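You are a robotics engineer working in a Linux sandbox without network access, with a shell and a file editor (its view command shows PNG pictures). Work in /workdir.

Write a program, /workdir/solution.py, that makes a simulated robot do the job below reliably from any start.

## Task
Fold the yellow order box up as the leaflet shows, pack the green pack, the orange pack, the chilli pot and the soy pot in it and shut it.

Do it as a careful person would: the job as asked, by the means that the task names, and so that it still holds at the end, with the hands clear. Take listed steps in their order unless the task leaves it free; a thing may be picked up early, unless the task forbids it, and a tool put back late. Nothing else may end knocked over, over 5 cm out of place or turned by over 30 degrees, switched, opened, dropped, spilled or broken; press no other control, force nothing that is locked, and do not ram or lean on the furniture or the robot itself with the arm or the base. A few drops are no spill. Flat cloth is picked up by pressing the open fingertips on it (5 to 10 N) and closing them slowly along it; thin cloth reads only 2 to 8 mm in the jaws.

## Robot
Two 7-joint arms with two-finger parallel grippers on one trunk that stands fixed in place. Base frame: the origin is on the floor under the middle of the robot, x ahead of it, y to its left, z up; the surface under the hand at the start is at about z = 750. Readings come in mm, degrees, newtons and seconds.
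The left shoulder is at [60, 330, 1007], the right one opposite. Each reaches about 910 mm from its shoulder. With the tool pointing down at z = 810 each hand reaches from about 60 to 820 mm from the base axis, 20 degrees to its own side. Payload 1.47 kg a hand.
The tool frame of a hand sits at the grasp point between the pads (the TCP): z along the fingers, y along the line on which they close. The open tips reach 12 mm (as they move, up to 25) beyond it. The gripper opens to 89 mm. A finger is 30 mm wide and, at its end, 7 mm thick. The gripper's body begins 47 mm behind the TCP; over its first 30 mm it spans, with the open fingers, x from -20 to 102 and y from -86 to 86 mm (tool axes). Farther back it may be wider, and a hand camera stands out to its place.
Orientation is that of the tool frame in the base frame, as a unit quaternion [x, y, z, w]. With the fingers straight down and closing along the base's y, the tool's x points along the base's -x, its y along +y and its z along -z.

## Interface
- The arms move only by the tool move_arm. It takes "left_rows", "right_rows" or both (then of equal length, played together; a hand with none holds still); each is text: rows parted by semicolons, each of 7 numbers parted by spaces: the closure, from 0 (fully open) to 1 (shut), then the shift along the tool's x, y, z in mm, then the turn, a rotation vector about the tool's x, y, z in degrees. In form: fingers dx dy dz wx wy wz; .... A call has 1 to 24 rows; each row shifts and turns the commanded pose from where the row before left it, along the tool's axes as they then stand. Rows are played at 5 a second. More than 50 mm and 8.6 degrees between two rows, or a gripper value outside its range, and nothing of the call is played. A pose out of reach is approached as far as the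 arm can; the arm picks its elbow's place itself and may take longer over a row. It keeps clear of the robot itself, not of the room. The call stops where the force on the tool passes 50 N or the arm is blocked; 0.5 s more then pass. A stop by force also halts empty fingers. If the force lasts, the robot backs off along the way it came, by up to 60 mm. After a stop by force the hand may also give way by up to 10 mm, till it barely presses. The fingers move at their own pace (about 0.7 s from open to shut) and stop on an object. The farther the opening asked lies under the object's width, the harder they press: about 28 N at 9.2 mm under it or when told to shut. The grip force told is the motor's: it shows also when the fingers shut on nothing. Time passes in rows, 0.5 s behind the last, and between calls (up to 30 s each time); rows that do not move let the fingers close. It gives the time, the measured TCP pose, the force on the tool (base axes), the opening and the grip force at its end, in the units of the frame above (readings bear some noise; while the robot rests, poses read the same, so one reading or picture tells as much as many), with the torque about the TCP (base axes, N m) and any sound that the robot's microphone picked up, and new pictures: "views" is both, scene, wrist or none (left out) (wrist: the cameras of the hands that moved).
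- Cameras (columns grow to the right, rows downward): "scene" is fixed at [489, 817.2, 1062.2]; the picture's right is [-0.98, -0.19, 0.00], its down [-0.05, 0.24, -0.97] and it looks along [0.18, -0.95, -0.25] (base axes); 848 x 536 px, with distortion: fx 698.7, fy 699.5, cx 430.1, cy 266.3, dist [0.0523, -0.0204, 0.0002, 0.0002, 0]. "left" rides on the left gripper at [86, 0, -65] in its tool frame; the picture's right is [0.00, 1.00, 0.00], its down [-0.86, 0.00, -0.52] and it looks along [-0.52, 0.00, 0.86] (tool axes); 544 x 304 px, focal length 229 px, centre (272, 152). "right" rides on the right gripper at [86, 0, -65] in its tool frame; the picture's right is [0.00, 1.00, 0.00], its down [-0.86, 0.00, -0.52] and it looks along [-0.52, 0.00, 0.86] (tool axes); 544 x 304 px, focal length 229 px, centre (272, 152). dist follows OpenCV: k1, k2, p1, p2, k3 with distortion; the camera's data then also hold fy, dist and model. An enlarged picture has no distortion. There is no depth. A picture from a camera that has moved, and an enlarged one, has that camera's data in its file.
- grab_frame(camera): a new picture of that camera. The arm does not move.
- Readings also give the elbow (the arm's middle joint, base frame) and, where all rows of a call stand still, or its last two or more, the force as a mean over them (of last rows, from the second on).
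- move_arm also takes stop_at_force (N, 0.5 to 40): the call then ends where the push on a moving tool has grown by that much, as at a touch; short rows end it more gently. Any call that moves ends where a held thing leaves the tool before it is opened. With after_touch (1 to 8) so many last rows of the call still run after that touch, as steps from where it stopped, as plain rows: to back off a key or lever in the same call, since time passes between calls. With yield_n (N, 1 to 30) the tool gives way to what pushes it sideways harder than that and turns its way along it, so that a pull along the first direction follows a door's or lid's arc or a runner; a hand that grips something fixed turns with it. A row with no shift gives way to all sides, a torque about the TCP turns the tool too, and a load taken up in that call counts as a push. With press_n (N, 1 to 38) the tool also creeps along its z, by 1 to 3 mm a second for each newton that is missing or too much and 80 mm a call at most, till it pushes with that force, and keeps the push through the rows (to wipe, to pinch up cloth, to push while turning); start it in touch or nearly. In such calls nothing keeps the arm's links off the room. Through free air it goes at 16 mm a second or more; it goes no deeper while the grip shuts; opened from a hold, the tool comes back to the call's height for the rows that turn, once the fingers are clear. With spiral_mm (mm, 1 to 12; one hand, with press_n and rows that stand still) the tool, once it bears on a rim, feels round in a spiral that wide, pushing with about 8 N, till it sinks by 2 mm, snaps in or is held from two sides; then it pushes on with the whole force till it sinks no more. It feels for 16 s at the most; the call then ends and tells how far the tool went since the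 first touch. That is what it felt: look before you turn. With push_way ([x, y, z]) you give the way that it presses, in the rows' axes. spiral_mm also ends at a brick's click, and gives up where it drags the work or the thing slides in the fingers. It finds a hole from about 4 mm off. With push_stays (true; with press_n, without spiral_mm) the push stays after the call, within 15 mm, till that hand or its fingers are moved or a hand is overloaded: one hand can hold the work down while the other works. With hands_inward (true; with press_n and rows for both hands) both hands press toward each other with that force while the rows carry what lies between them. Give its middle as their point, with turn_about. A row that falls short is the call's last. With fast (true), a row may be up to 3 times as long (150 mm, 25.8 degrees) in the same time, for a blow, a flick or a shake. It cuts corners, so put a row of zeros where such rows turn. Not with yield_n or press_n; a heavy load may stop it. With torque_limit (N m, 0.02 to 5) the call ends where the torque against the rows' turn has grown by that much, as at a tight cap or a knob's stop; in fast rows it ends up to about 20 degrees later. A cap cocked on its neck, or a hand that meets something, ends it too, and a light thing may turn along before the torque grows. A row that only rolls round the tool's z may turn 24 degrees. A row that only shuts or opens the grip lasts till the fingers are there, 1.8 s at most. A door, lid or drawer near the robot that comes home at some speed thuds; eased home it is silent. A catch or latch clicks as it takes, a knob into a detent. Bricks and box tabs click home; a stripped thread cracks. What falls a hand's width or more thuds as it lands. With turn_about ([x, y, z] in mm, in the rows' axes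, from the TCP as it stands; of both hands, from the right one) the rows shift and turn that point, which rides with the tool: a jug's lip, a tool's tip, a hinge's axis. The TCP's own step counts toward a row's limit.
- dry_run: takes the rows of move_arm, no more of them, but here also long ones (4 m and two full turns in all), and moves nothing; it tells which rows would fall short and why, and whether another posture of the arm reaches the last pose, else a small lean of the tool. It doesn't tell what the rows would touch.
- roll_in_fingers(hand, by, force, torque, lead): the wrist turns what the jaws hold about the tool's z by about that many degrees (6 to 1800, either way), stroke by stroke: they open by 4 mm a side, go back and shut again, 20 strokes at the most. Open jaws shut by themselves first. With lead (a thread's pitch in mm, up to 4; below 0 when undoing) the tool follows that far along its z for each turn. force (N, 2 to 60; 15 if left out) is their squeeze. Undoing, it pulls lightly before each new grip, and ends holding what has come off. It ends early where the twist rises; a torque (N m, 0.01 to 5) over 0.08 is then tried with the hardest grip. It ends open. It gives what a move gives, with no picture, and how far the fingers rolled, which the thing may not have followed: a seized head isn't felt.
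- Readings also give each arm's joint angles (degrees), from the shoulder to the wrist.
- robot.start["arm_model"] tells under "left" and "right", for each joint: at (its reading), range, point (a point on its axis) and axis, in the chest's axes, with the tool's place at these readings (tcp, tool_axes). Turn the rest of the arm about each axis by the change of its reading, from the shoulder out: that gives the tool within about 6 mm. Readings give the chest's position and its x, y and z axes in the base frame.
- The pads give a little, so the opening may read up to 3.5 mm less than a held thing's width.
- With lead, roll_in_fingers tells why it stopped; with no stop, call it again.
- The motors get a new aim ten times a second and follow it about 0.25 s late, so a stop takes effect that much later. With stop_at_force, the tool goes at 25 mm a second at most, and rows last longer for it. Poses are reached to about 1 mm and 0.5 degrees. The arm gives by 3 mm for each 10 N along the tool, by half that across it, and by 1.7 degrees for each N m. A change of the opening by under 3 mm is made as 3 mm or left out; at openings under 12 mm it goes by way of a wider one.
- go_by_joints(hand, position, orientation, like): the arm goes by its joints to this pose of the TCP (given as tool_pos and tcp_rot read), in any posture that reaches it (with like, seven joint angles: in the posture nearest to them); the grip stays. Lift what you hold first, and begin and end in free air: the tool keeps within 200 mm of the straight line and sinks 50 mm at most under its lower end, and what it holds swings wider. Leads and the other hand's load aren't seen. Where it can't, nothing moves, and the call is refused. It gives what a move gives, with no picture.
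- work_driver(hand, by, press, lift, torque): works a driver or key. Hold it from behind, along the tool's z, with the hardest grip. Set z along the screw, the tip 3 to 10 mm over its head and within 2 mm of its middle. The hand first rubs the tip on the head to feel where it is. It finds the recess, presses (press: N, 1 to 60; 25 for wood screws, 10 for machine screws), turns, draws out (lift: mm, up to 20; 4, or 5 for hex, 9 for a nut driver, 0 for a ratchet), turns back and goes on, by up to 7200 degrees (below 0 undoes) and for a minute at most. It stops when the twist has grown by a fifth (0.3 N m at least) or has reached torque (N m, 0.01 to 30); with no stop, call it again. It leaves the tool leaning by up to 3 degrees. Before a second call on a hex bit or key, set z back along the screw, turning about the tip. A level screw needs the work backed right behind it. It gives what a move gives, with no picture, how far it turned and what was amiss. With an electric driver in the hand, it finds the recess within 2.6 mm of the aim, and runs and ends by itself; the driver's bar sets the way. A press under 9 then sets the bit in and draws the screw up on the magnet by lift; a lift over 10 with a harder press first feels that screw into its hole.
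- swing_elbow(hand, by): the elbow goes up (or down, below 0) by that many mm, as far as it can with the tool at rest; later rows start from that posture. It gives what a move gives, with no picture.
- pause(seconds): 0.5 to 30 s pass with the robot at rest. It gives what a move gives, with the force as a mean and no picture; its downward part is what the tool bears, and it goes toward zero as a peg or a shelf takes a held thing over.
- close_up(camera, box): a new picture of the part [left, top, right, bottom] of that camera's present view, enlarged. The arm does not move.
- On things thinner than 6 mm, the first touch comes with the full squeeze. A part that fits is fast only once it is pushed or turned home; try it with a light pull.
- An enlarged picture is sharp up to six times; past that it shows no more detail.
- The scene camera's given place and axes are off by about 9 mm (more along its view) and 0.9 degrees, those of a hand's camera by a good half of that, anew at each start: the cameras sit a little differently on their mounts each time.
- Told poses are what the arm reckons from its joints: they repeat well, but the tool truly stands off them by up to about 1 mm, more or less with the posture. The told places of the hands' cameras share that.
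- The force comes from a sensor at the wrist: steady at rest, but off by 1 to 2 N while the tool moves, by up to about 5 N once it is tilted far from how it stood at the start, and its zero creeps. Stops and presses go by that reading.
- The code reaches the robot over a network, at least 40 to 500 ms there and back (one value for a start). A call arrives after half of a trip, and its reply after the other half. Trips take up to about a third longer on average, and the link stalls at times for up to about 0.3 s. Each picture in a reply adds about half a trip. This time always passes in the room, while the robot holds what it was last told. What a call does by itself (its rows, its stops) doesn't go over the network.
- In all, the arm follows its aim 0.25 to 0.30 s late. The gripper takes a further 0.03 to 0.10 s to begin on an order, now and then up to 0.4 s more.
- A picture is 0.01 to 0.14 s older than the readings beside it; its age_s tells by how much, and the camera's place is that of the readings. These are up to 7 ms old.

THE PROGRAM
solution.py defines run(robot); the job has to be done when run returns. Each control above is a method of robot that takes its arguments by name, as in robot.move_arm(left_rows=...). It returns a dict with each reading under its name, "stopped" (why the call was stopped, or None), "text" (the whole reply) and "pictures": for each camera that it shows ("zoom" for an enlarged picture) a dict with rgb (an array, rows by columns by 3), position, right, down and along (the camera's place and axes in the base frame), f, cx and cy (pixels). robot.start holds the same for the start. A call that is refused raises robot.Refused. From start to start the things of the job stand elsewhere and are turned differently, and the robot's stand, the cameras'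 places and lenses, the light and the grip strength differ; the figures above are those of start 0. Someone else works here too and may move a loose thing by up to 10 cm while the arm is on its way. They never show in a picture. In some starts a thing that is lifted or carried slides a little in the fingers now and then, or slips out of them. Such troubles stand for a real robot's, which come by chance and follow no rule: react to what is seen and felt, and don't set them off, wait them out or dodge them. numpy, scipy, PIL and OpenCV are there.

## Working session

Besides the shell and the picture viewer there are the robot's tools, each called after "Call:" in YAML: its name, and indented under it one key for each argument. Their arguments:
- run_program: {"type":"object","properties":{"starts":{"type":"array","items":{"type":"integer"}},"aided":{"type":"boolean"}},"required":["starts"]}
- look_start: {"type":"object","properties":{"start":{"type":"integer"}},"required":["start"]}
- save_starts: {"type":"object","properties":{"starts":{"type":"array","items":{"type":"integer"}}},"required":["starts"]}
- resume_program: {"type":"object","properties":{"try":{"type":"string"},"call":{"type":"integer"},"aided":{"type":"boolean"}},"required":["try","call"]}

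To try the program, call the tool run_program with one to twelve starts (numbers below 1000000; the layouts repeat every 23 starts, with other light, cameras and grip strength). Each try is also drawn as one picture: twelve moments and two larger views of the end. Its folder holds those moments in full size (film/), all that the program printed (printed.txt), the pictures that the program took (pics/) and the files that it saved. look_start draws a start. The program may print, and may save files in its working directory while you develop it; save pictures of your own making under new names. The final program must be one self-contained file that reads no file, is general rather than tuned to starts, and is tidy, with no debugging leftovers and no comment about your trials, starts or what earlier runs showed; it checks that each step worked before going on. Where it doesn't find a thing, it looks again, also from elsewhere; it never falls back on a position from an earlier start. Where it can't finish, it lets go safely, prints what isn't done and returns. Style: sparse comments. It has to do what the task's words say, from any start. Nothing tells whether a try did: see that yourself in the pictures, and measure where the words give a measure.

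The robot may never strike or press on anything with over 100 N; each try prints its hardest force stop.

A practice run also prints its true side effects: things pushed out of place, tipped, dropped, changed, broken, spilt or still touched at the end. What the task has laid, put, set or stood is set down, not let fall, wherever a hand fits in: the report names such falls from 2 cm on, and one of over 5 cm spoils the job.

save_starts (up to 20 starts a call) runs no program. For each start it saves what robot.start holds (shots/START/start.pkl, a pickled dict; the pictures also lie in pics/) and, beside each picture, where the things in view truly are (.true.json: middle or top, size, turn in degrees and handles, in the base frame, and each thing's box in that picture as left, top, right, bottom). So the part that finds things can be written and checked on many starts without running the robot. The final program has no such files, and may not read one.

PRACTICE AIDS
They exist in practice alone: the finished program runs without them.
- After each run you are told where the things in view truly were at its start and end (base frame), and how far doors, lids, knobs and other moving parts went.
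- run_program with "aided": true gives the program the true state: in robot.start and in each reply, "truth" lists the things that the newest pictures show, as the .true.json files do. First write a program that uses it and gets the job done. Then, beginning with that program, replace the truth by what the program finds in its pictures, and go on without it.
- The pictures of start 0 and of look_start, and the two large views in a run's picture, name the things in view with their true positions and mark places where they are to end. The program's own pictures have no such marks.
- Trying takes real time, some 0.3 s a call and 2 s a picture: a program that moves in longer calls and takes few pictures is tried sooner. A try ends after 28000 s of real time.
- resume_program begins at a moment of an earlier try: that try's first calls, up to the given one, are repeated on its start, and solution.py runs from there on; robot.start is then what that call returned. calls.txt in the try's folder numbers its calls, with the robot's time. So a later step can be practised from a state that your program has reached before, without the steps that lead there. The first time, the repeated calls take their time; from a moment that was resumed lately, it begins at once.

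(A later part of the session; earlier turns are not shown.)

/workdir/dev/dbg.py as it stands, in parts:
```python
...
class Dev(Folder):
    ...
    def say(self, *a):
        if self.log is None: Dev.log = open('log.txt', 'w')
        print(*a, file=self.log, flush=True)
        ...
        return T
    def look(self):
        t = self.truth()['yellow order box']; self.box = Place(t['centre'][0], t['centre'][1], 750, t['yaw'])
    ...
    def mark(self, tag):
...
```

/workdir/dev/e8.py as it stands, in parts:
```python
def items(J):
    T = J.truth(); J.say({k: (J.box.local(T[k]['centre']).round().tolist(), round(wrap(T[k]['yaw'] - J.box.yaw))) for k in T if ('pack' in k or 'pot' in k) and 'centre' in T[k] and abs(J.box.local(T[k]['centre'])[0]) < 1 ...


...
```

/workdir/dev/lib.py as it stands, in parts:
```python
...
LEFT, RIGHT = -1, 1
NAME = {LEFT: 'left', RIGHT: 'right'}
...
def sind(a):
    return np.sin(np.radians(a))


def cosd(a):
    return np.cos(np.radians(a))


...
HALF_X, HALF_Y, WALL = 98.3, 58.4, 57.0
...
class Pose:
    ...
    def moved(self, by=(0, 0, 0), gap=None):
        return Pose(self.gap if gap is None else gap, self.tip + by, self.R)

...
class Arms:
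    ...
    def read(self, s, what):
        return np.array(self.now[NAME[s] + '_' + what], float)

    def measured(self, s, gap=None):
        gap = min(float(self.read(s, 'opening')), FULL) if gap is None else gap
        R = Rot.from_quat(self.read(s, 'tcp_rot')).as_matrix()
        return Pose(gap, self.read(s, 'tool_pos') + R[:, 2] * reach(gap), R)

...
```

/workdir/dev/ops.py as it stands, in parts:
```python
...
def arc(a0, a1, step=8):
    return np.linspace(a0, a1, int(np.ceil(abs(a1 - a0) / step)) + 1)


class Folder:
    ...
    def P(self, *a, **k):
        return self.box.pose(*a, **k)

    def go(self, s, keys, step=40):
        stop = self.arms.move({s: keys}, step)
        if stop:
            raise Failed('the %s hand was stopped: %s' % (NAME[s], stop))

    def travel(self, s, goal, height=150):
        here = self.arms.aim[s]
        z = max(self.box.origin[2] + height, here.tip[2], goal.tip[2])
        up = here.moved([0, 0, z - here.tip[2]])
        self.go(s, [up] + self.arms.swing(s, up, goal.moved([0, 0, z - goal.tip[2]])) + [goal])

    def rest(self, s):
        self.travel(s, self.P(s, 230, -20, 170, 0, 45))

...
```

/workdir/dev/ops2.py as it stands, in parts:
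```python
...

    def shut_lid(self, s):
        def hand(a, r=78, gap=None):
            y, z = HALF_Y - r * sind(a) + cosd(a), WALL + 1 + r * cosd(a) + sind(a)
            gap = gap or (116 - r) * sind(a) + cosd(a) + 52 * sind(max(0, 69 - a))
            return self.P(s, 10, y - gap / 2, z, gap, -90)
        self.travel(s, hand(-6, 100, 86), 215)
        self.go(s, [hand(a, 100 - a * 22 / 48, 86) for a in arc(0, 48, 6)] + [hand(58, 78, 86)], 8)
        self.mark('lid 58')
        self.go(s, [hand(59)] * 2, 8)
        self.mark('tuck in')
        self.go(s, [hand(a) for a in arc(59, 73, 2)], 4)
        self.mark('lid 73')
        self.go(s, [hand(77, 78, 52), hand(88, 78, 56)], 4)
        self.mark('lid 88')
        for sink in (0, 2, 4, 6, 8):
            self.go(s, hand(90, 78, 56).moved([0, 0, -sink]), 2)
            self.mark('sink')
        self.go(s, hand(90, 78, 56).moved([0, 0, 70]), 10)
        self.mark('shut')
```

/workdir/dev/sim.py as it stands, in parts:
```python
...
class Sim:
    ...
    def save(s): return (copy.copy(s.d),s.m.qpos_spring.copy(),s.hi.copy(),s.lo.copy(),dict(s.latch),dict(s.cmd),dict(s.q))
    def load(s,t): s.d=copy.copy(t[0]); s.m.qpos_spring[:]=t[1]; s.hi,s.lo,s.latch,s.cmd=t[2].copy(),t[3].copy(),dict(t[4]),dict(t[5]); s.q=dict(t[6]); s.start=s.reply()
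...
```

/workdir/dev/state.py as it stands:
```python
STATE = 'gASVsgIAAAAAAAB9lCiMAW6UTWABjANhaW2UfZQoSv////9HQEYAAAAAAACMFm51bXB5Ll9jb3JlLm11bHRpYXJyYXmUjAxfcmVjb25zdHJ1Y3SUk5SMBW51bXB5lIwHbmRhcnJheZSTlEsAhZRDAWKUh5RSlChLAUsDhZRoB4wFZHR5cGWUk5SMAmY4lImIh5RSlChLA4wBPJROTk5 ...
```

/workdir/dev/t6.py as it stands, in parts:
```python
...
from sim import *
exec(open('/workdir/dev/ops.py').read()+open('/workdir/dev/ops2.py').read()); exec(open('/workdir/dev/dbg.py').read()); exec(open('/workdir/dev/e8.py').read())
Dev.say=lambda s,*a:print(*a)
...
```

View /workdir/tmp/a.png

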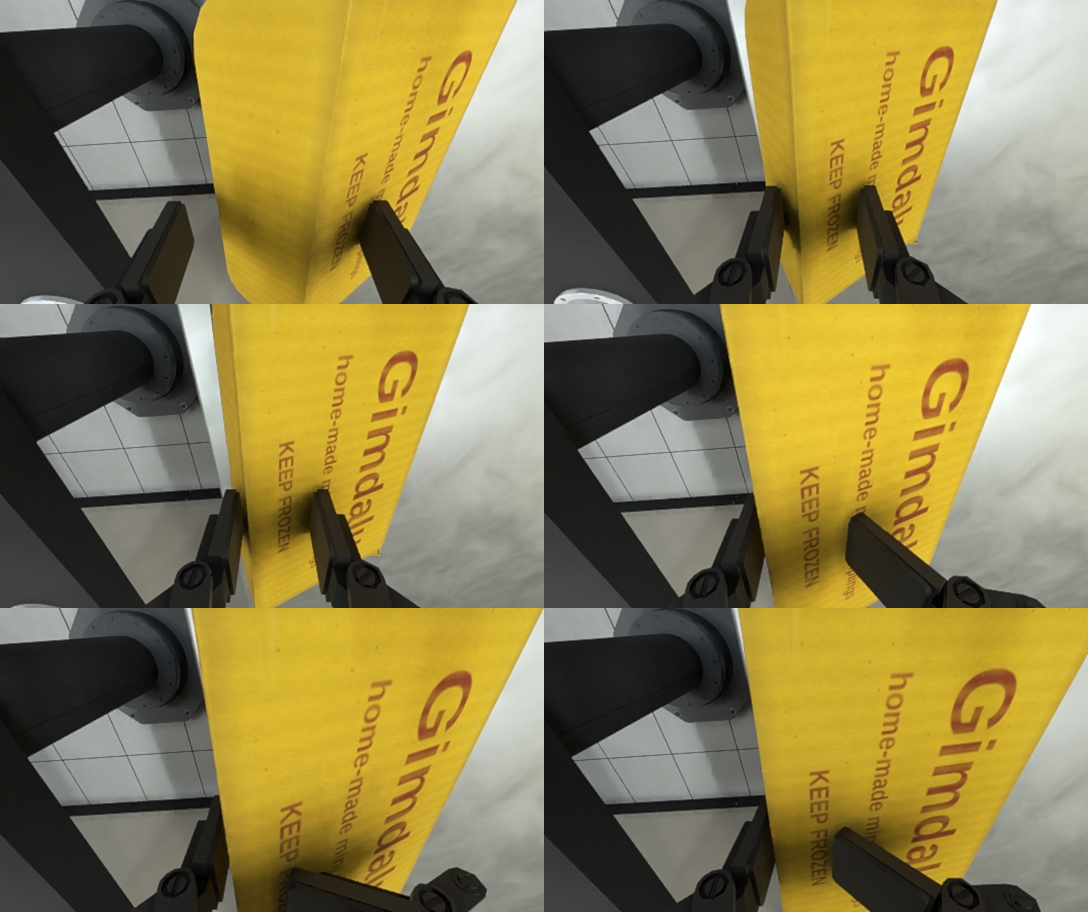

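```bash
cd /workdir
python3 - <<'E'
p='dev/ops2.py'; t=open(p).read()
a=t.index('    def shut_lid')
t=t[:a]+'''    def shut_lid(self, s):
        """The far finger pushes the lid down while the near one keeps the tuck flap upright."""
        def hand(a, r=78, gap=None):
            y, z = HALF_Y - r * sind(a) + cosd(a), WALL + 1 + r * cosd(a) + sind(a)
            gap = gap or (116 - r) * sind(a) + cosd(a) - 1.5
            return self.P(s, 10, y - gap / 2, z, gap, -90)
        self.travel(s, hand(-6, 100, 86), 215)
        self.go(s, [hand(a, 100 - a * 22 / 48, 86) for a in arc(0, 48, 6)] + [hand(59, 78, 86)], 8)
        self.mark('lid 58')
        self.go(s, [hand(60)] * 3, 8)
        self.mark('tuck in')
        self.go(s, [hand(a) for a in arc(60, 72, 2)], 4)
        self.mark('lid 72')
        self.go(s, [hand(74, 78, 54), hand(89, 78, 56)], 4)
        self.mark('lid 89')
        self.go(s, hand(89, 78, 56).moved([0, 0, 40]), 10)
        self.mark('free')
        def press(z):
            return self.P(s, 0, -42, z, 0, -90)
        self.go(s, [press(100), press(100), press(66)], 10)
        for z in (61, 59, 57, 55, 53):
            self.go(s, press(z), 2)
            self.mark('press %d' % z)
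        self.go(s, press(130), 10)
        self.mark('shut')
'''
open(p,'w').write(t)
p='dev/ops.py'; t=open(p).read()
t=t.replace('''goal.moved([0, 0, z - goal.tip[2]])) + [goal])
''','''goal.moved([0, 0, z - goal.tip[2]])) + [goal])
        self.arms.aim[s] = self.arms.measured(s, goal.gap)
        self.drift = self.box.R.T @ (self.arms.aim[s].tip - goal.tip)
''')
open(p,'w').write(t)
p='dev/dbg.py'; t=open(p).read()
t=t.replace("    def look(self):","    def travel(self, s, *a):\n        super().travel(s, *a)\n        if np.linalg.norm(self.drift) > 1.2: self.say('drift', NAME[s], self.drift.round(1))\n    def look(self):")
open(p,'w').write(t)
E
cat > dev/e9.py <<'E'


def run(robot):
    J = Dev(robot); J.look(); Dev.cams = ('right', 'scene')
    try: J.shut_lid(RIGHT); J.rest(RIGHT); J.rest(LEFT); J.mark('end')
    except Failed as e: J.mark(str(e))
E
./from 031 430; ./mk dev/lib.py dev/ops.py dev/ops2.py dev/dbg.py dev/state.py dev/e9.py
```

```text
runs/031_start36 987
```

Call:
resume_program:
  try: "031_start36"
  call: 430
  aided: true

```text
start 36: the program ran to its end; ended at 594 s after 44 calls; force stops 0; side effects: none; picture: runs/032_start36/film.png
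truly, at the start (base frame, mm): yellow order box middle [567.0, 32.0, 751.0], turned -98.0 degrees; green pack middle [517.0, 317.0, 764.0], turned -77.0 degrees; yellow order box inside top [571.0, 32.0, 752.0], turned -98.0 degrees; orange pack middle [537.0, -335.0, 764.0], turned -116.0 degrees; chilli pot middle [674.0, 298.0, 764.0], turned -80.0 degrees; soy pot middle [646.0, -359.0, 764.0], turned -61.0 degrees; yellow order box left front ear middle [501.0, 165.0, 751.0], turned to -0.0 degrees (shut 90.0, open 0.0); yellow order box front wall middle [481.0, 45.0, 751.0], turned to 0.0 degrees (shut 90.0, open 0.0); yellow order box left outer wall middle [586.0, 158.0, 751.0], turned to -0.0 degrees (shut 90.0, open 0.0); yellow order box left wall top middle [590.0, 189.0, 751.0], turned to 0.0 degrees (shut 90.0, open 0.0); yellow order box left inner wall middle [595.0, 219.0, 751.0], turned to 0.0 degrees (shut 90.0, open 0.0); yellow order box right inner wall middle [539.0, -154.0, 751.0], turned to 0.0 degrees (shut 90.0, open 0.0); yellow order box right front ear middle [465.0, -75.0, 751.0], turned to -0.0 degrees (shut 90.0, open 0.0); yellow order box right wall top middle [544.0, -124.0, 751.0], turned to 0.0 degrees (shut 90.0, open 0.0); yellow order box right outer wall middle [548.0, -93.0, 751.0], turned to -0.0 degrees (shut 90.0, open 0.0); yellow order box left back ear middle [670.0, 140.0, 751.0], turned to 0.0 degrees (shut 90.0, open 0.0)
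truly, at the end (base frame, mm): orange pack middle [489.0, -50.0, 766.0], turned 88.0 degrees; chilli pot middle [515.0, -3.0, 766.0], turned 94.0 degrees; soy pot middle [471.0, -2.0, 766.0], turned 112.0 degrees; yellow order box right wall top middle [480.0, -97.0, 808.0], turned to 91.9 degrees (shut 90.0, open 0.0); yellow order box left wall top middle [494.0, 95.0, 808.0], turned to 91.0 degrees (shut 90.0, open 0.0); yellow order box right outer wall middle [480.0, -99.0, 780.0], turned to 89.5 degrees (shut 90.0, open 0.0); yellow order box right front ear middle [447.0, -95.0, 778.0], turned to 89.5 degrees (shut 90.0, open 0.0); yellow order box left outer wall middle [494.0, 97.0, 780.0], turned to 89.5 degrees (shut 90.0, open 0.0); yellow order box right inner wall middle [480.0, -94.0, 780.0], turned to 87.4 degrees (shut 90.0, open 0.0); yellow order box right lid wing middle [480.0, -86.0, 785.0], turned to 101.7 degrees (shut 90.0, open 0.0); yellow order box left inner wall middle [494.0, 92.0, 780.0], turned to 88.3 degrees (shut 90.0, open 0.0); yellow order box left lid wing middle [492.0, 84.0, 785.0], turned to 103.2 degrees (shut 90.0, open 0.0); yellow order box lid middle [487.0, -1.0, 806.0], turned to 90.9 degrees (shut 90.0, open 0.0); yellow order box front wall middle [428.0, 3.0, 779.0], turned to 89.2 degrees (shut 90.0, open 0.0); yellow order box tuck flap middle [431.0, 3.0, 778.0], turned to 88.7 degrees (shut 90.0, open 0.0); yellow order box back wall middle [545.0, -5.0, 780.0], turned to 91.1 degrees (shut 90.0, open 0.0)
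truly, parts that move: yellow order box left front ear turns from 90 (shut) to 0 (open) degrees: -0 at the start, -0 to 89.5 on the way, 89.5 at the end; yellow order box front wall turns from 90 (shut) to 0 (open) degrees: 0 at the start, 0 to 89.5 on the way, 89.2 at the end; yellow order box left outer wall turns from 90 (shut) to 0 (open) degrees: -0 at the start, -0 to 89.5 on the way, 89.5 at the end; yellow order box left wall top turns from 90 (shut) to 0 (open) degrees: 0 at the start, 0 to 91.6 on the way, 91 at the end; yellow order box left inner wall turns from 90 (shut) to 0 (open) degrees: 0 at the start, 0 to 88.3 on the way, 88.3 at the end; yellow order box right inner wall turns from 90 (shut) to 0 (open) degrees: 0 at the start, 0 to 87.4 on the way, 87.4 at the end; yellow order box right front ear turns from 90 (shut) to 0 (open) degrees: -0 at the start, -0 to 89.5 on the way, 89.5 at the end; yellow order box right wall top turns from 90 (shut) to 0 (open) degrees: 0 at the start, 0 to 92 on the way, 91.9 at the end
```

```bash
cd /workdir; ./lg
```

```text
== runs/032_start36 calls 474
from 430
drift right [ 1.5 -2.1  2.6]
438 lid 58: lid=57 back=91 | box [1 0 0] 0 tilt 0 | err [2 0] J 20,50,71 12,48,-53 t 561
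441 tuck in: tuck=114 | box [-1  0  0] 0 tilt 0 rF[ 0 -3  4] | err [2 1] J 20,50,71 14,51,-57 t 564
444 lid 72: tuck=112 lid=68 | box [-1  0  0] 0 tilt 0 rF[0 0 3] | err [2 1] J 20,50,71 15,49,-57 t 567
447 lid 89: tuck=92 lid=88 |  | err [2 1] J 20,50,71 16,44,-57 t 570
450 free:  |  | err [2 0] J 20,50,71 11,50,-53 t 572
454 press 61:  |  | err [2 1] J 20,50,71 17,46,-57 t 576
457 press 59:  |  | err [2 1] J 20,50,71 17,46,-57 t 577
460 press 57: lid=90 tuck=90 |  | err [2 1] J 20,50,71 17,45,-57 t 578
463 press 55:  |  | err [2 1] J 20,50,71 17,45,-57 t 579
466 press 53:  |  rF[ 1 -1  4] | err [2 2] J 20,50,71 17,45,-57 t 580
469 shut:  | box [-1  0  0] 0 tilt 0 | err [2 1] J 20,50,71 10,55,-52 t 582
drift left [-1.7  1.3  2.2]
474 end:  |  | err [0 0] J 13,60,43 -13,59,74 t 594
```

```bash
cd /workdir
ls -ld --time-style=full-iso runs/02[89]* runs/03* | cut -c30-; ls shots/1 shots/1/pics; python3 - <<'E'
import json,glob,pickle,numpy as np
from PIL import Image,ImageDraw
W=Image.new('RGB',(424*4,268*6))
for i in range(23):
    T={}
    for f in glob.glob(f'/workdir/shots/{i}/pics/*.true.json'):
        d=json.load(open(f)); d=d if isinstance(d,list) else d.get('things',d)
        for t in d: T[t['name']]=t
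    st=pickle.load(open(f'/workdir/shots/{i}/start.pkl','rb')); p=st['pictures']['scene']
    r=lambda k:'%4d,%4d,%4d'%(*T[k]['centre'][:2],T[k]['yaw']) if k in T else '      -       '
    print(i,r('yellow order box'),'|',*[r(k)+'|' for k in('green pack','chilli pot','orange pack','soy pot')],np.round(p['position']).astype(int),np.round(st['left_tool_pos']).astype(int),np.round(st['right_tool_pos']).astype(int))
    im=Image.fromarray(p['rgb']).resize((424,268)); ImageDraw.Draw(im).text((3,3),str(i),fill='red'); W.paste(im,(424*(i%4),268*(i//4)))
W.save('/workdir/tmp/a.png')
E
```

```text
 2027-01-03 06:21:43.112807777 +0000 runs/028_start36
 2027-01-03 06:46:05.456861224 +0000 runs/029_start36
 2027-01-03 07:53:03.805008092 +0000 runs/030_start36
 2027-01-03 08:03:53.381031833 +0000 runs/031_start36
 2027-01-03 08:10:42.773046796 +0000 runs/032_start36
shots/1:
pics
start.pkl

shots/1/pics:
000_left.json
000_left.png
000_left.true.json
000_right.json
000_right.png
000_right.true.json
000_scene.json
000_scene.png
000_scene.true.json
0  614,-117,  16 |  527, 298,-103|  666, 297,-119|  521,-351, -71|  667,-305, -76| [ 489  817 1062] [ 372  123 1084] [ 415 -205 1024]
1  465,-111, -67 |  431, 215, -92|  585, 243,-112|  447,-406, -82|  563,-361, -86| [  46  616 1182] [ 377  106 1077] [ 543 -355 1041]
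2  578,   7, -72 |  574, 370, -93|  687, 326, -64|  572,-253, -82|  707,-308,-113| [ 284  822 1116] [ 417  199 1067] [ 438 -149 1000]
3  479,   8,-119 |  441, 305, -61|  536, 291, -81|  426,-329, -90|  560,-303, -79| [  65  795 1056] [ 441  140 1059] [ 434 -161 1046]
4  535, -71,-137 |  503, 264, -73|  602, 249,-114|  490,-355, -95|  634,-379,-113| [ -31  981 1311] [453  92 985] [ 412 -210 1020]
5  489, -76, -63 |  425, 264, -89|  545, 316, -77|  443,-301,-115|  591,-357, -58| [  59  660 1198] [ 426  179 1008] [ 422 -190 1054]
6  521,-105, -37 |  476, 271, -88|  626, 304, -85|  504,-332, -81|  627,-317, -81| [ 438  814 1131] [ 453   95 1037] [ 460 -221  984]
7  404,  35, -91 |  376, 365, -74|  490, 389, -97|  400,-248, -84|  499,-221,-116| [ 249  873 1100] [ 412  209 1076] [ 438 -148 1000]
8  388,  69, -88 |  367, 392, -78|  528, 388, -76|  420,-227, -80|  509,-259,-109| [ 115  808 1245] [ 395  298 1070] [ 378 -101 1064]
9  375,-196,-118 |  404, 162,-102|  517, 186, -85|  409,-417, -61|  545,-458,-103| [ 217  973 1306] [ 461   39 1018] [ 439 -470 1083]
10  545, -35, -52 |  527, 304, -87|  665, 292, -94|  540,-308, -81|  690,-356, -83| [  72  988 1352] [ 573  268 1000] [ 401 -231 1035]
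11  463, -54, -98 |  458, 266, -79|  578, 300,-102|  462,-354, -81|  580,-314, -89| [  -8 1049 1290] [ 445  130 1019] [ 406 -224 1061]
12  563, -90,-109 |  574, 252, -99|  716, 268, -53|  604,-354,-105|  704,-352,-103| [  45  596 1078] [450 107 992] [ 424 -187 1070]
13  567,  32, -98 |  517, 317, -77|  674, 298, -80|  537,-335,-116|  646,-359, -61| [ 509  781 1220] [614 231 987] [ 428 -177 1000]
14  558,  54,-106 |  603, 325,-109|  705, 361,-100|  571,-281,-127|  708,-264, -94| [ 202  763 1174] [ 412  211 1072] [ 445 -127 1010]
15  462, -15, -93 |  469, 332, -81|  644, 312,-120|  470,-276, -63|  597,-294, -87| [ 130  771 1204] [563 214 985] [ 561 -186  983]
16  590, -25,-124 |  600, 264, -64|  692, 256, -91|  606,-394,-101|  705,-406, -98| [  36  870 1168] [ 374  579 1089] [ 357 -161 1089]
17  446, -88, -54 |  423, 210, -98|  581, 218, -96|  433,-429, -97|  584,-457, -80| [  32  607 1192] [ 387   53 1092] [ 480 -364  984]
18  574,-153, -88 |  541, 204, -86|  645, 212, -77|  528,-431,-101|  687,-407,-111| [ 497  707 1157] [ 387   56 1065] [ 408 -296 1055]
19  620,-182, -89 |  575, 209, -76|  718, 188, -61|  612,-455, -99|  729,-454, -87| [ 530 1016 1125] [ 408  528 1065] [ 478 -367 1016]
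20  457, -72,-111 |  479, 317,-115|  630, 297,-119|  502,-327, -71|  641,-343,-115| [ 469 1134 1292] [ 430  171 1006] [ 468 -271 1025]
21  439, 115, -92 |  419, 393,-101|  557, 396, -79|  437,-202, -70|  549,-250, -69| [ -77  939 1101] [ 291  657 1027] [ 450 -109 1042]
22  463,  -1,-111 |  452, 323, -84|  569, 319,-111|  463,-267,-111|  554,-258, -84| [ 115 1102 1334] [ 434  162 1016] [ 421 -192 1076]
```

View /workdir/tmp/a.png

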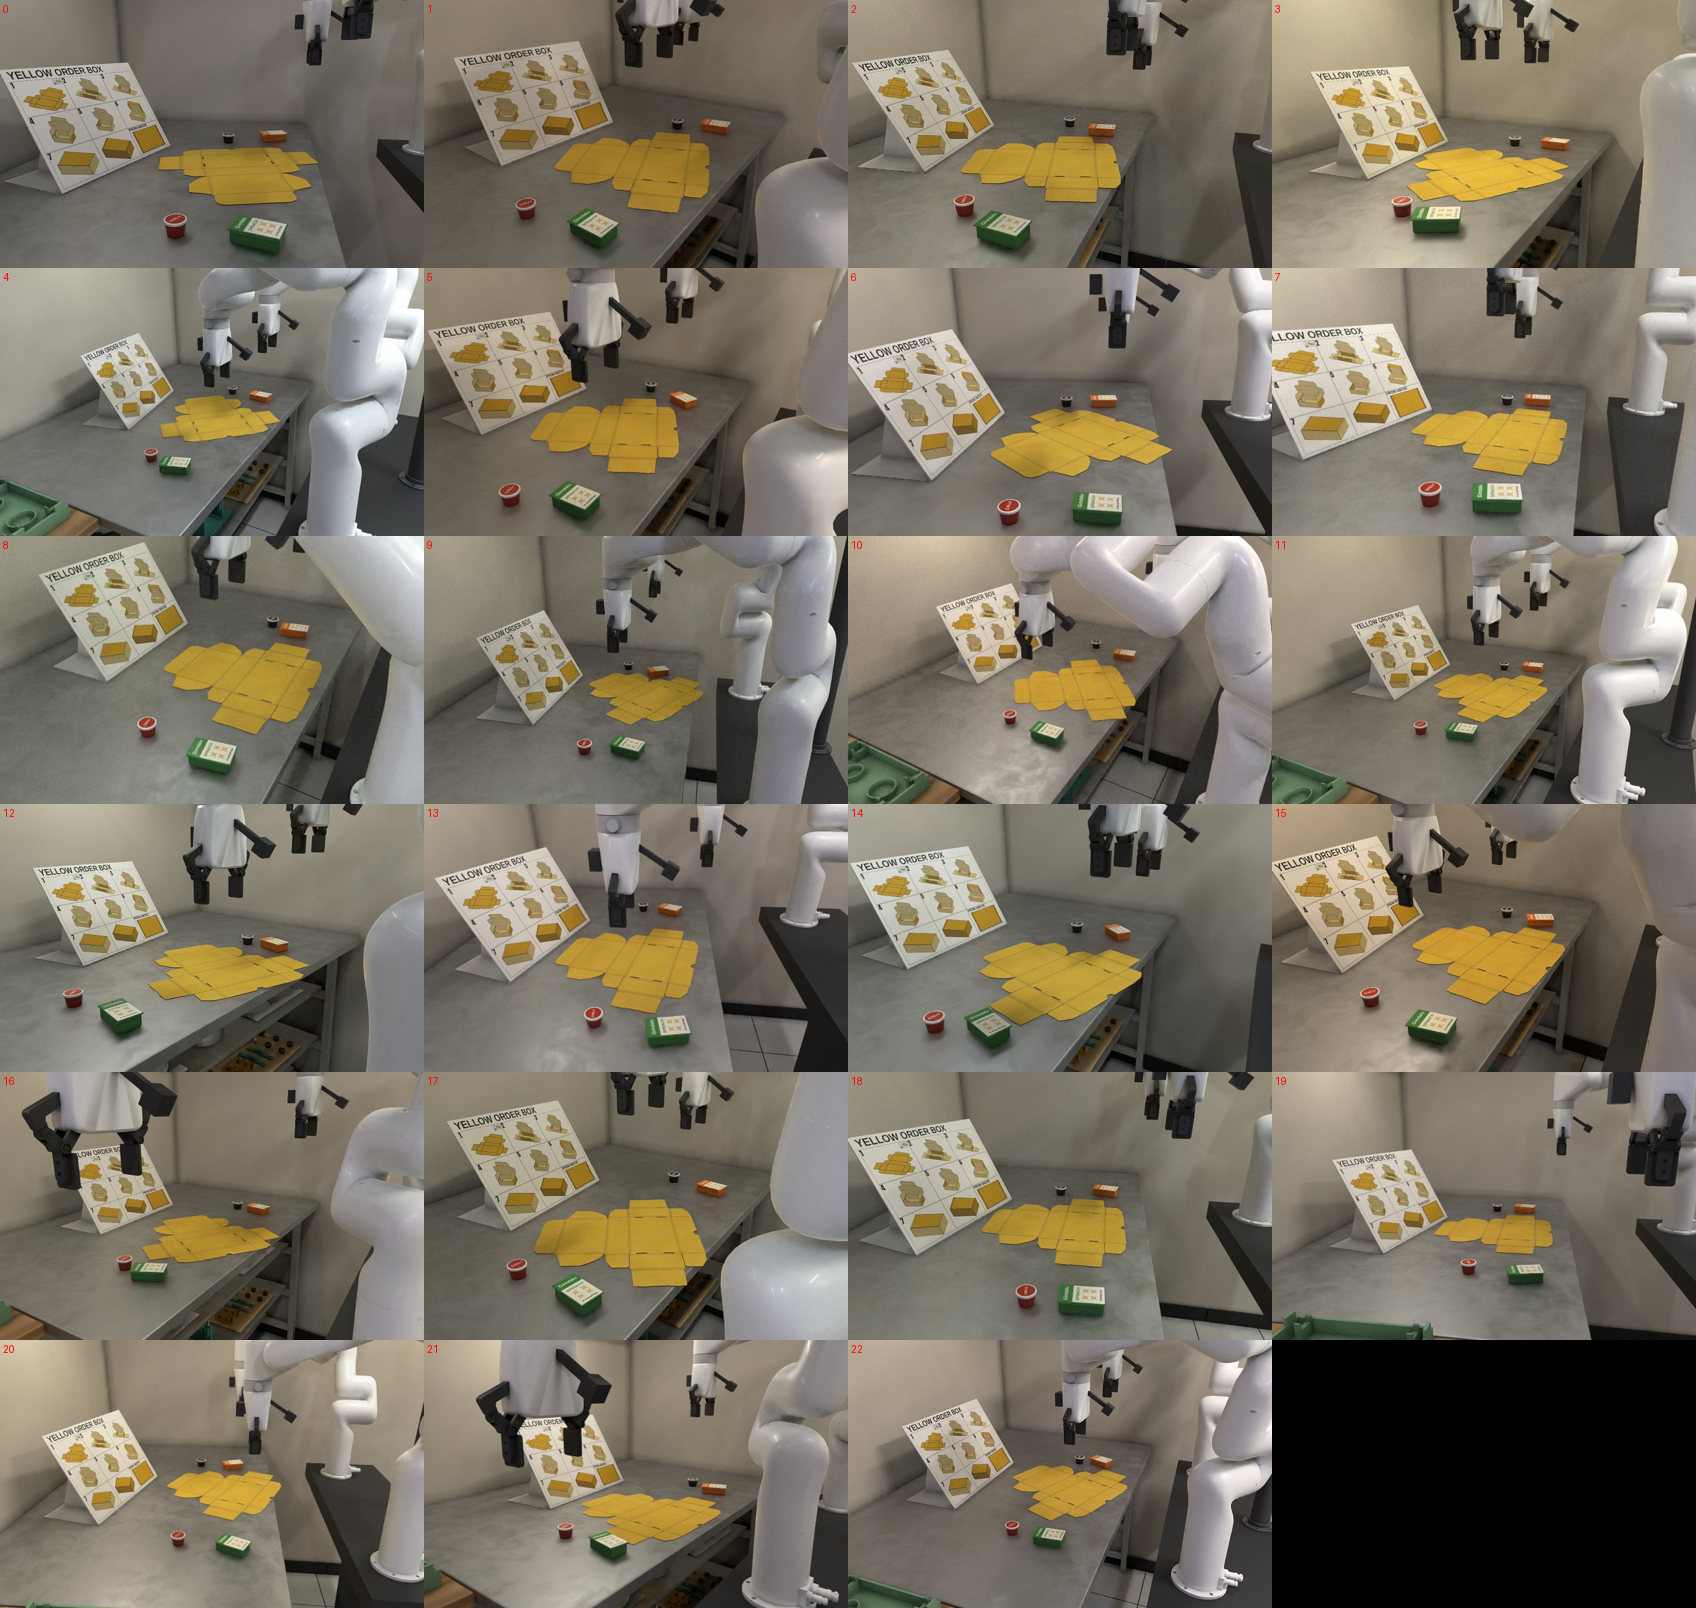

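```bash
cd /workdir; python3 - <<'E'
import pickle,numpy as np
from PIL import Image,ImageDraw
W=Image.new('RGB',(544*3,304*4))
for k,(i,c) in enumerate([(0,'left'),(3,'right'),(7,'left'),(7,'right'),(8,'right'),(9,'left'),(9,'right'),(14,'left'),(19,'right'),(21,'right'),(27,'left'),(35,'right')]):
    st=pickle.load(open(f'/workdir/shots/{i}/start.pkl','rb')); p=st['pictures'][c]
    im=Image.fromarray(p['rgb']); ImageDraw.Draw(im).text((3,3),f'{i} {c}',fill='red'); W.paste(im,(544*(k%3),304*(k//3)))
W.save('/workdir/tmp/a.png')
for i in (0,1,2,30):
    st=pickle.load(open(f'/workdir/shots/{i}/start.pkl','rb'))
    for c,p in st['pictures'].items(): print(i,c,{k:(np.round(v,3).tolist() if not isinstance(v,str) else v) for k,v in p.items() if k not in('rgb','right','down','along','position')},p['rgb'].shape)
print([k for k in st], st['chest position'], st['chest axes'])
E
```

```text
0 scene {'f': 698.7, 'cx': 430.1, 'cy': 266.3, 'fy': 699.5, 'dist': [0.052, -0.02, 0.0, 0.0, 0.0], 'model': 'radial', 'age_s': 0.037} (536, 848, 3)
0 right {'f': 228.8, 'cx': 272.0, 'cy': 152.0, 'age_s': 0.029} (304, 544, 3)
0 left {'f': 228.8, 'cx': 272.0, 'cy': 152.0, 'age_s': 0.028} (304, 544, 3)
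1 scene {'f': 706.5, 'cx': 430.1, 'cy': 266.3, 'fy': 707.2, 'dist': [0.052, -0.02, 0.0, 0.0, 0.0], 'model': 'radial', 'age_s': 0.026} (536, 848, 3)
1 right {'f': 228.8, 'cx': 272.0, 'cy': 152.0, 'age_s': 0.057} (304, 544, 3)
1 left {'f': 228.8, 'cx': 272.0, 'cy': 152.0, 'age_s': 0.042} (304, 544, 3)
2 scene {'f': 697.6, 'cx': 430.1, 'cy': 266.3, 'fy': 698.4, 'dist': [0.052, -0.02, 0.0, 0.0, 0.0], 'model': 'radial', 'age_s': 0.036} (536, 848, 3)
2 right {'f': 228.8, 'cx': 272.0, 'cy': 152.0, 'age_s': 0.039} (304, 544, 3)
2 left {'f': 228.8, 'cx': 272.0, 'cy': 152.0, 'age_s': 0.028} (304, 544, 3)
30 scene {'f': 713.9, 'cx': 430.1, 'cy': 266.3, 'fy': 714.6, 'dist': [0.052, -0.02, 0.0, 0.0, 0.0], 'model': 'radial', 'age_s': 0.09} (536, 848, 3)
30 right {'f': 228.8, 'cx': 272.0, 'cy': 152.0, 'age_s': 0.069} (304, 544, 3)
30 left {'f': 228.8, 'cx': 272.0, 'cy': 152.0, 'age_s': 0.076} (304, 544, 3)
['stopped', 'text', 'clock', 'left_tool_pos', 'left_tcp_rot', 'left_force', 'left_wrist_torque', 'left_opening', 'left_finger_force', 'left_joint angles', 'left_elbow', 'right_tool_pos', 'right_tcp_rot', 'right_force', 'right_wrist_torque', 'right_opening', 'right_finger_force', 'right_joint angles', 'right_elbow', 'chest position', 'chest axes', 'pictures', 'arm_model'] [0.1, -0.0, 1007.1] [[1.0, 0.0, 0.0], [0.0, 1.0, 0.0], [0.0, 0.0, 1.0]]
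```

View /workdir/tmp/a.png

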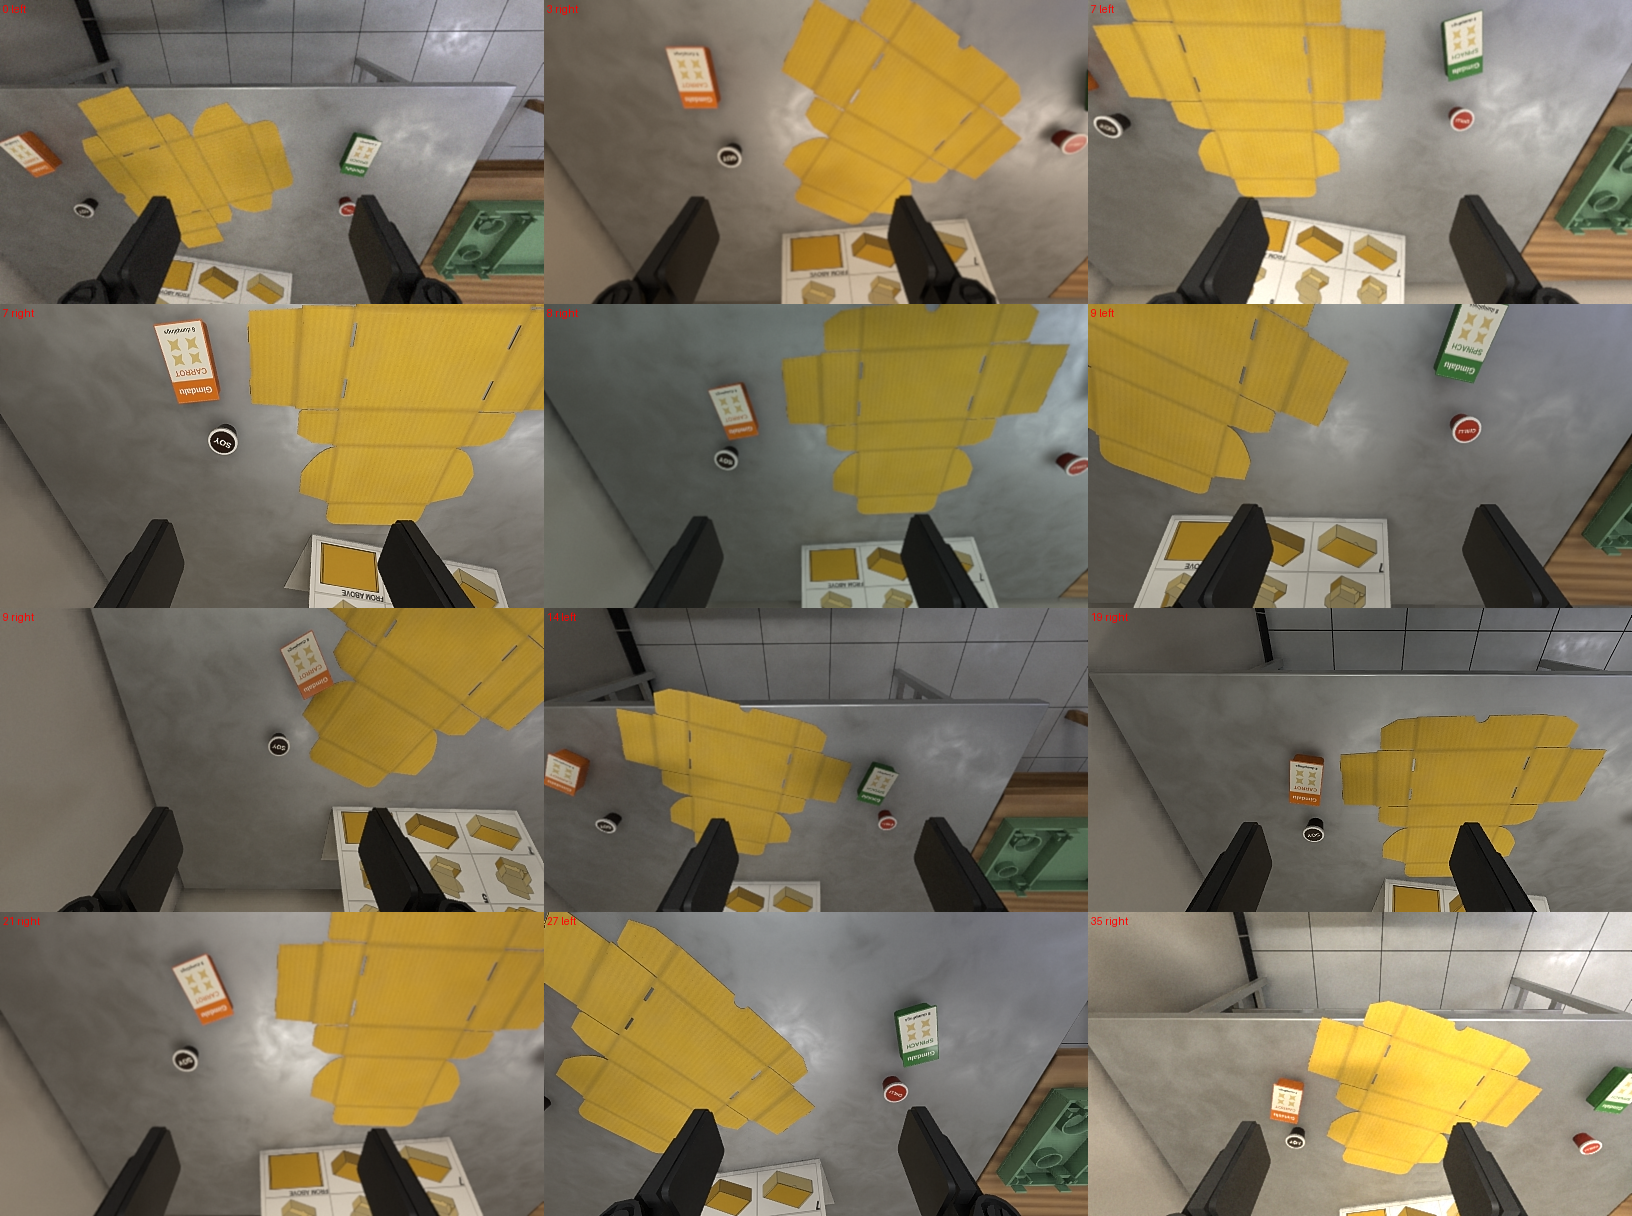

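```bash
cd /workdir
python3 - <<'E'
import json,glob,pickle,numpy as np,cv2
from PIL import Image
rows=[]
for name in ('green pack','orange pack','chilli pot','soy pot'):
    tiles=[]
    for i in range(40):
        st=pickle.load(open(f'/workdir/shots/{i}/start.pkl','rb'))
        c='left' if name[0] in 'gc' else 'right'; p=st['pictures'][c]
        d=json.load(open(f'/workdir/shots/{i}/pics/000_{c}.true.json')); d=d if isinstance(d,list) else d.get('things',d)
        t=[t for t in d if t['name']==name]
        if not t: continue
        t=t[0]
        if i==7: print(t)
        a=np.radians(t['yaw']); g=np.arange(-65,65,.8); X,Y=np.meshgrid(g,-g)
        P=np.stack([t['centre'][0]+X*np.cos(a)-Y*np.sin(a),t['centre'][1]+X*np.sin(a)+Y*np.cos(a),X*0+779],-1)-p['position']
        q=P@np.array([p['right'],p['down'],p['along']]).T
        u=(q[...,0]/q[...,2]*p['f']+p['cx']-.5).astype('f4'); v=(q[...,1]/q[...,2]*p['f']+p['cy']-.5).astype('f4')
        if v.min()<0 or v.max()>230 or u.min()<0 or u.max()>543: continue
        tiles.append((q[80,80,2],cv2.remap(p['rgb'],u,v,cv2.INTER_CUBIC)))
    tiles.sort(key=lambda t:t[0]); rows.append(np.hstack([t[1] for t in tiles[:3]+tiles[3::4][:5]]))
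w=min(r.shape[1] for r in rows); Image.fromarray(np.vstack([r[:,:w] for r in rows])).save('/workdir/tmp/a.png')
print({round(t['centre'][2],1) for i in range(40) for c in ('scene',) for t in (lambda d:d if isinstance(d,list) else d.get('things',d))(json.load(open(f'/workdir/shots/{i}/pics/000_{c}.true.json'))) if t['name']=='yellow order box'})
E
```

```text
{'name': 'green pack', 'centre': [376.0, 365.0, 764.0], 'size': [50.0, 84.0, 29.0], 'yaw': -74.0, 'tilt': 0, 'foot_top_z': [750.0, 779.0], 'box': [352, 10, 395, 82]}
{'name': 'orange pack', 'centre': [400.0, -248.0, 764.0], 'size': [50.0, 84.0, 29.0], 'yaw': -84.0, 'tilt': 0, 'foot_top_z': [750.0, 779.0], 'box': [153, 15, 221, 100]}
{'name': 'chilli pot', 'centre': [490.0, 389.0, 764.0], 'size': [40.0, 40.0, 29.0], 'yaw': -97.0, 'tilt': 0, 'foot_top_z': [750.0, 779.0], 'box': [360, 106, 386, 131]}
{'name': 'soy pot', 'centre': [499.0, -221.0, 764.0], 'size': [40.0, 40.0, 29.0], 'yaw': -116.0, 'tilt': 0, 'foot_top_z': [750.0, 779.0], 'box': [208, 120, 238, 151]}
{751.0}
```

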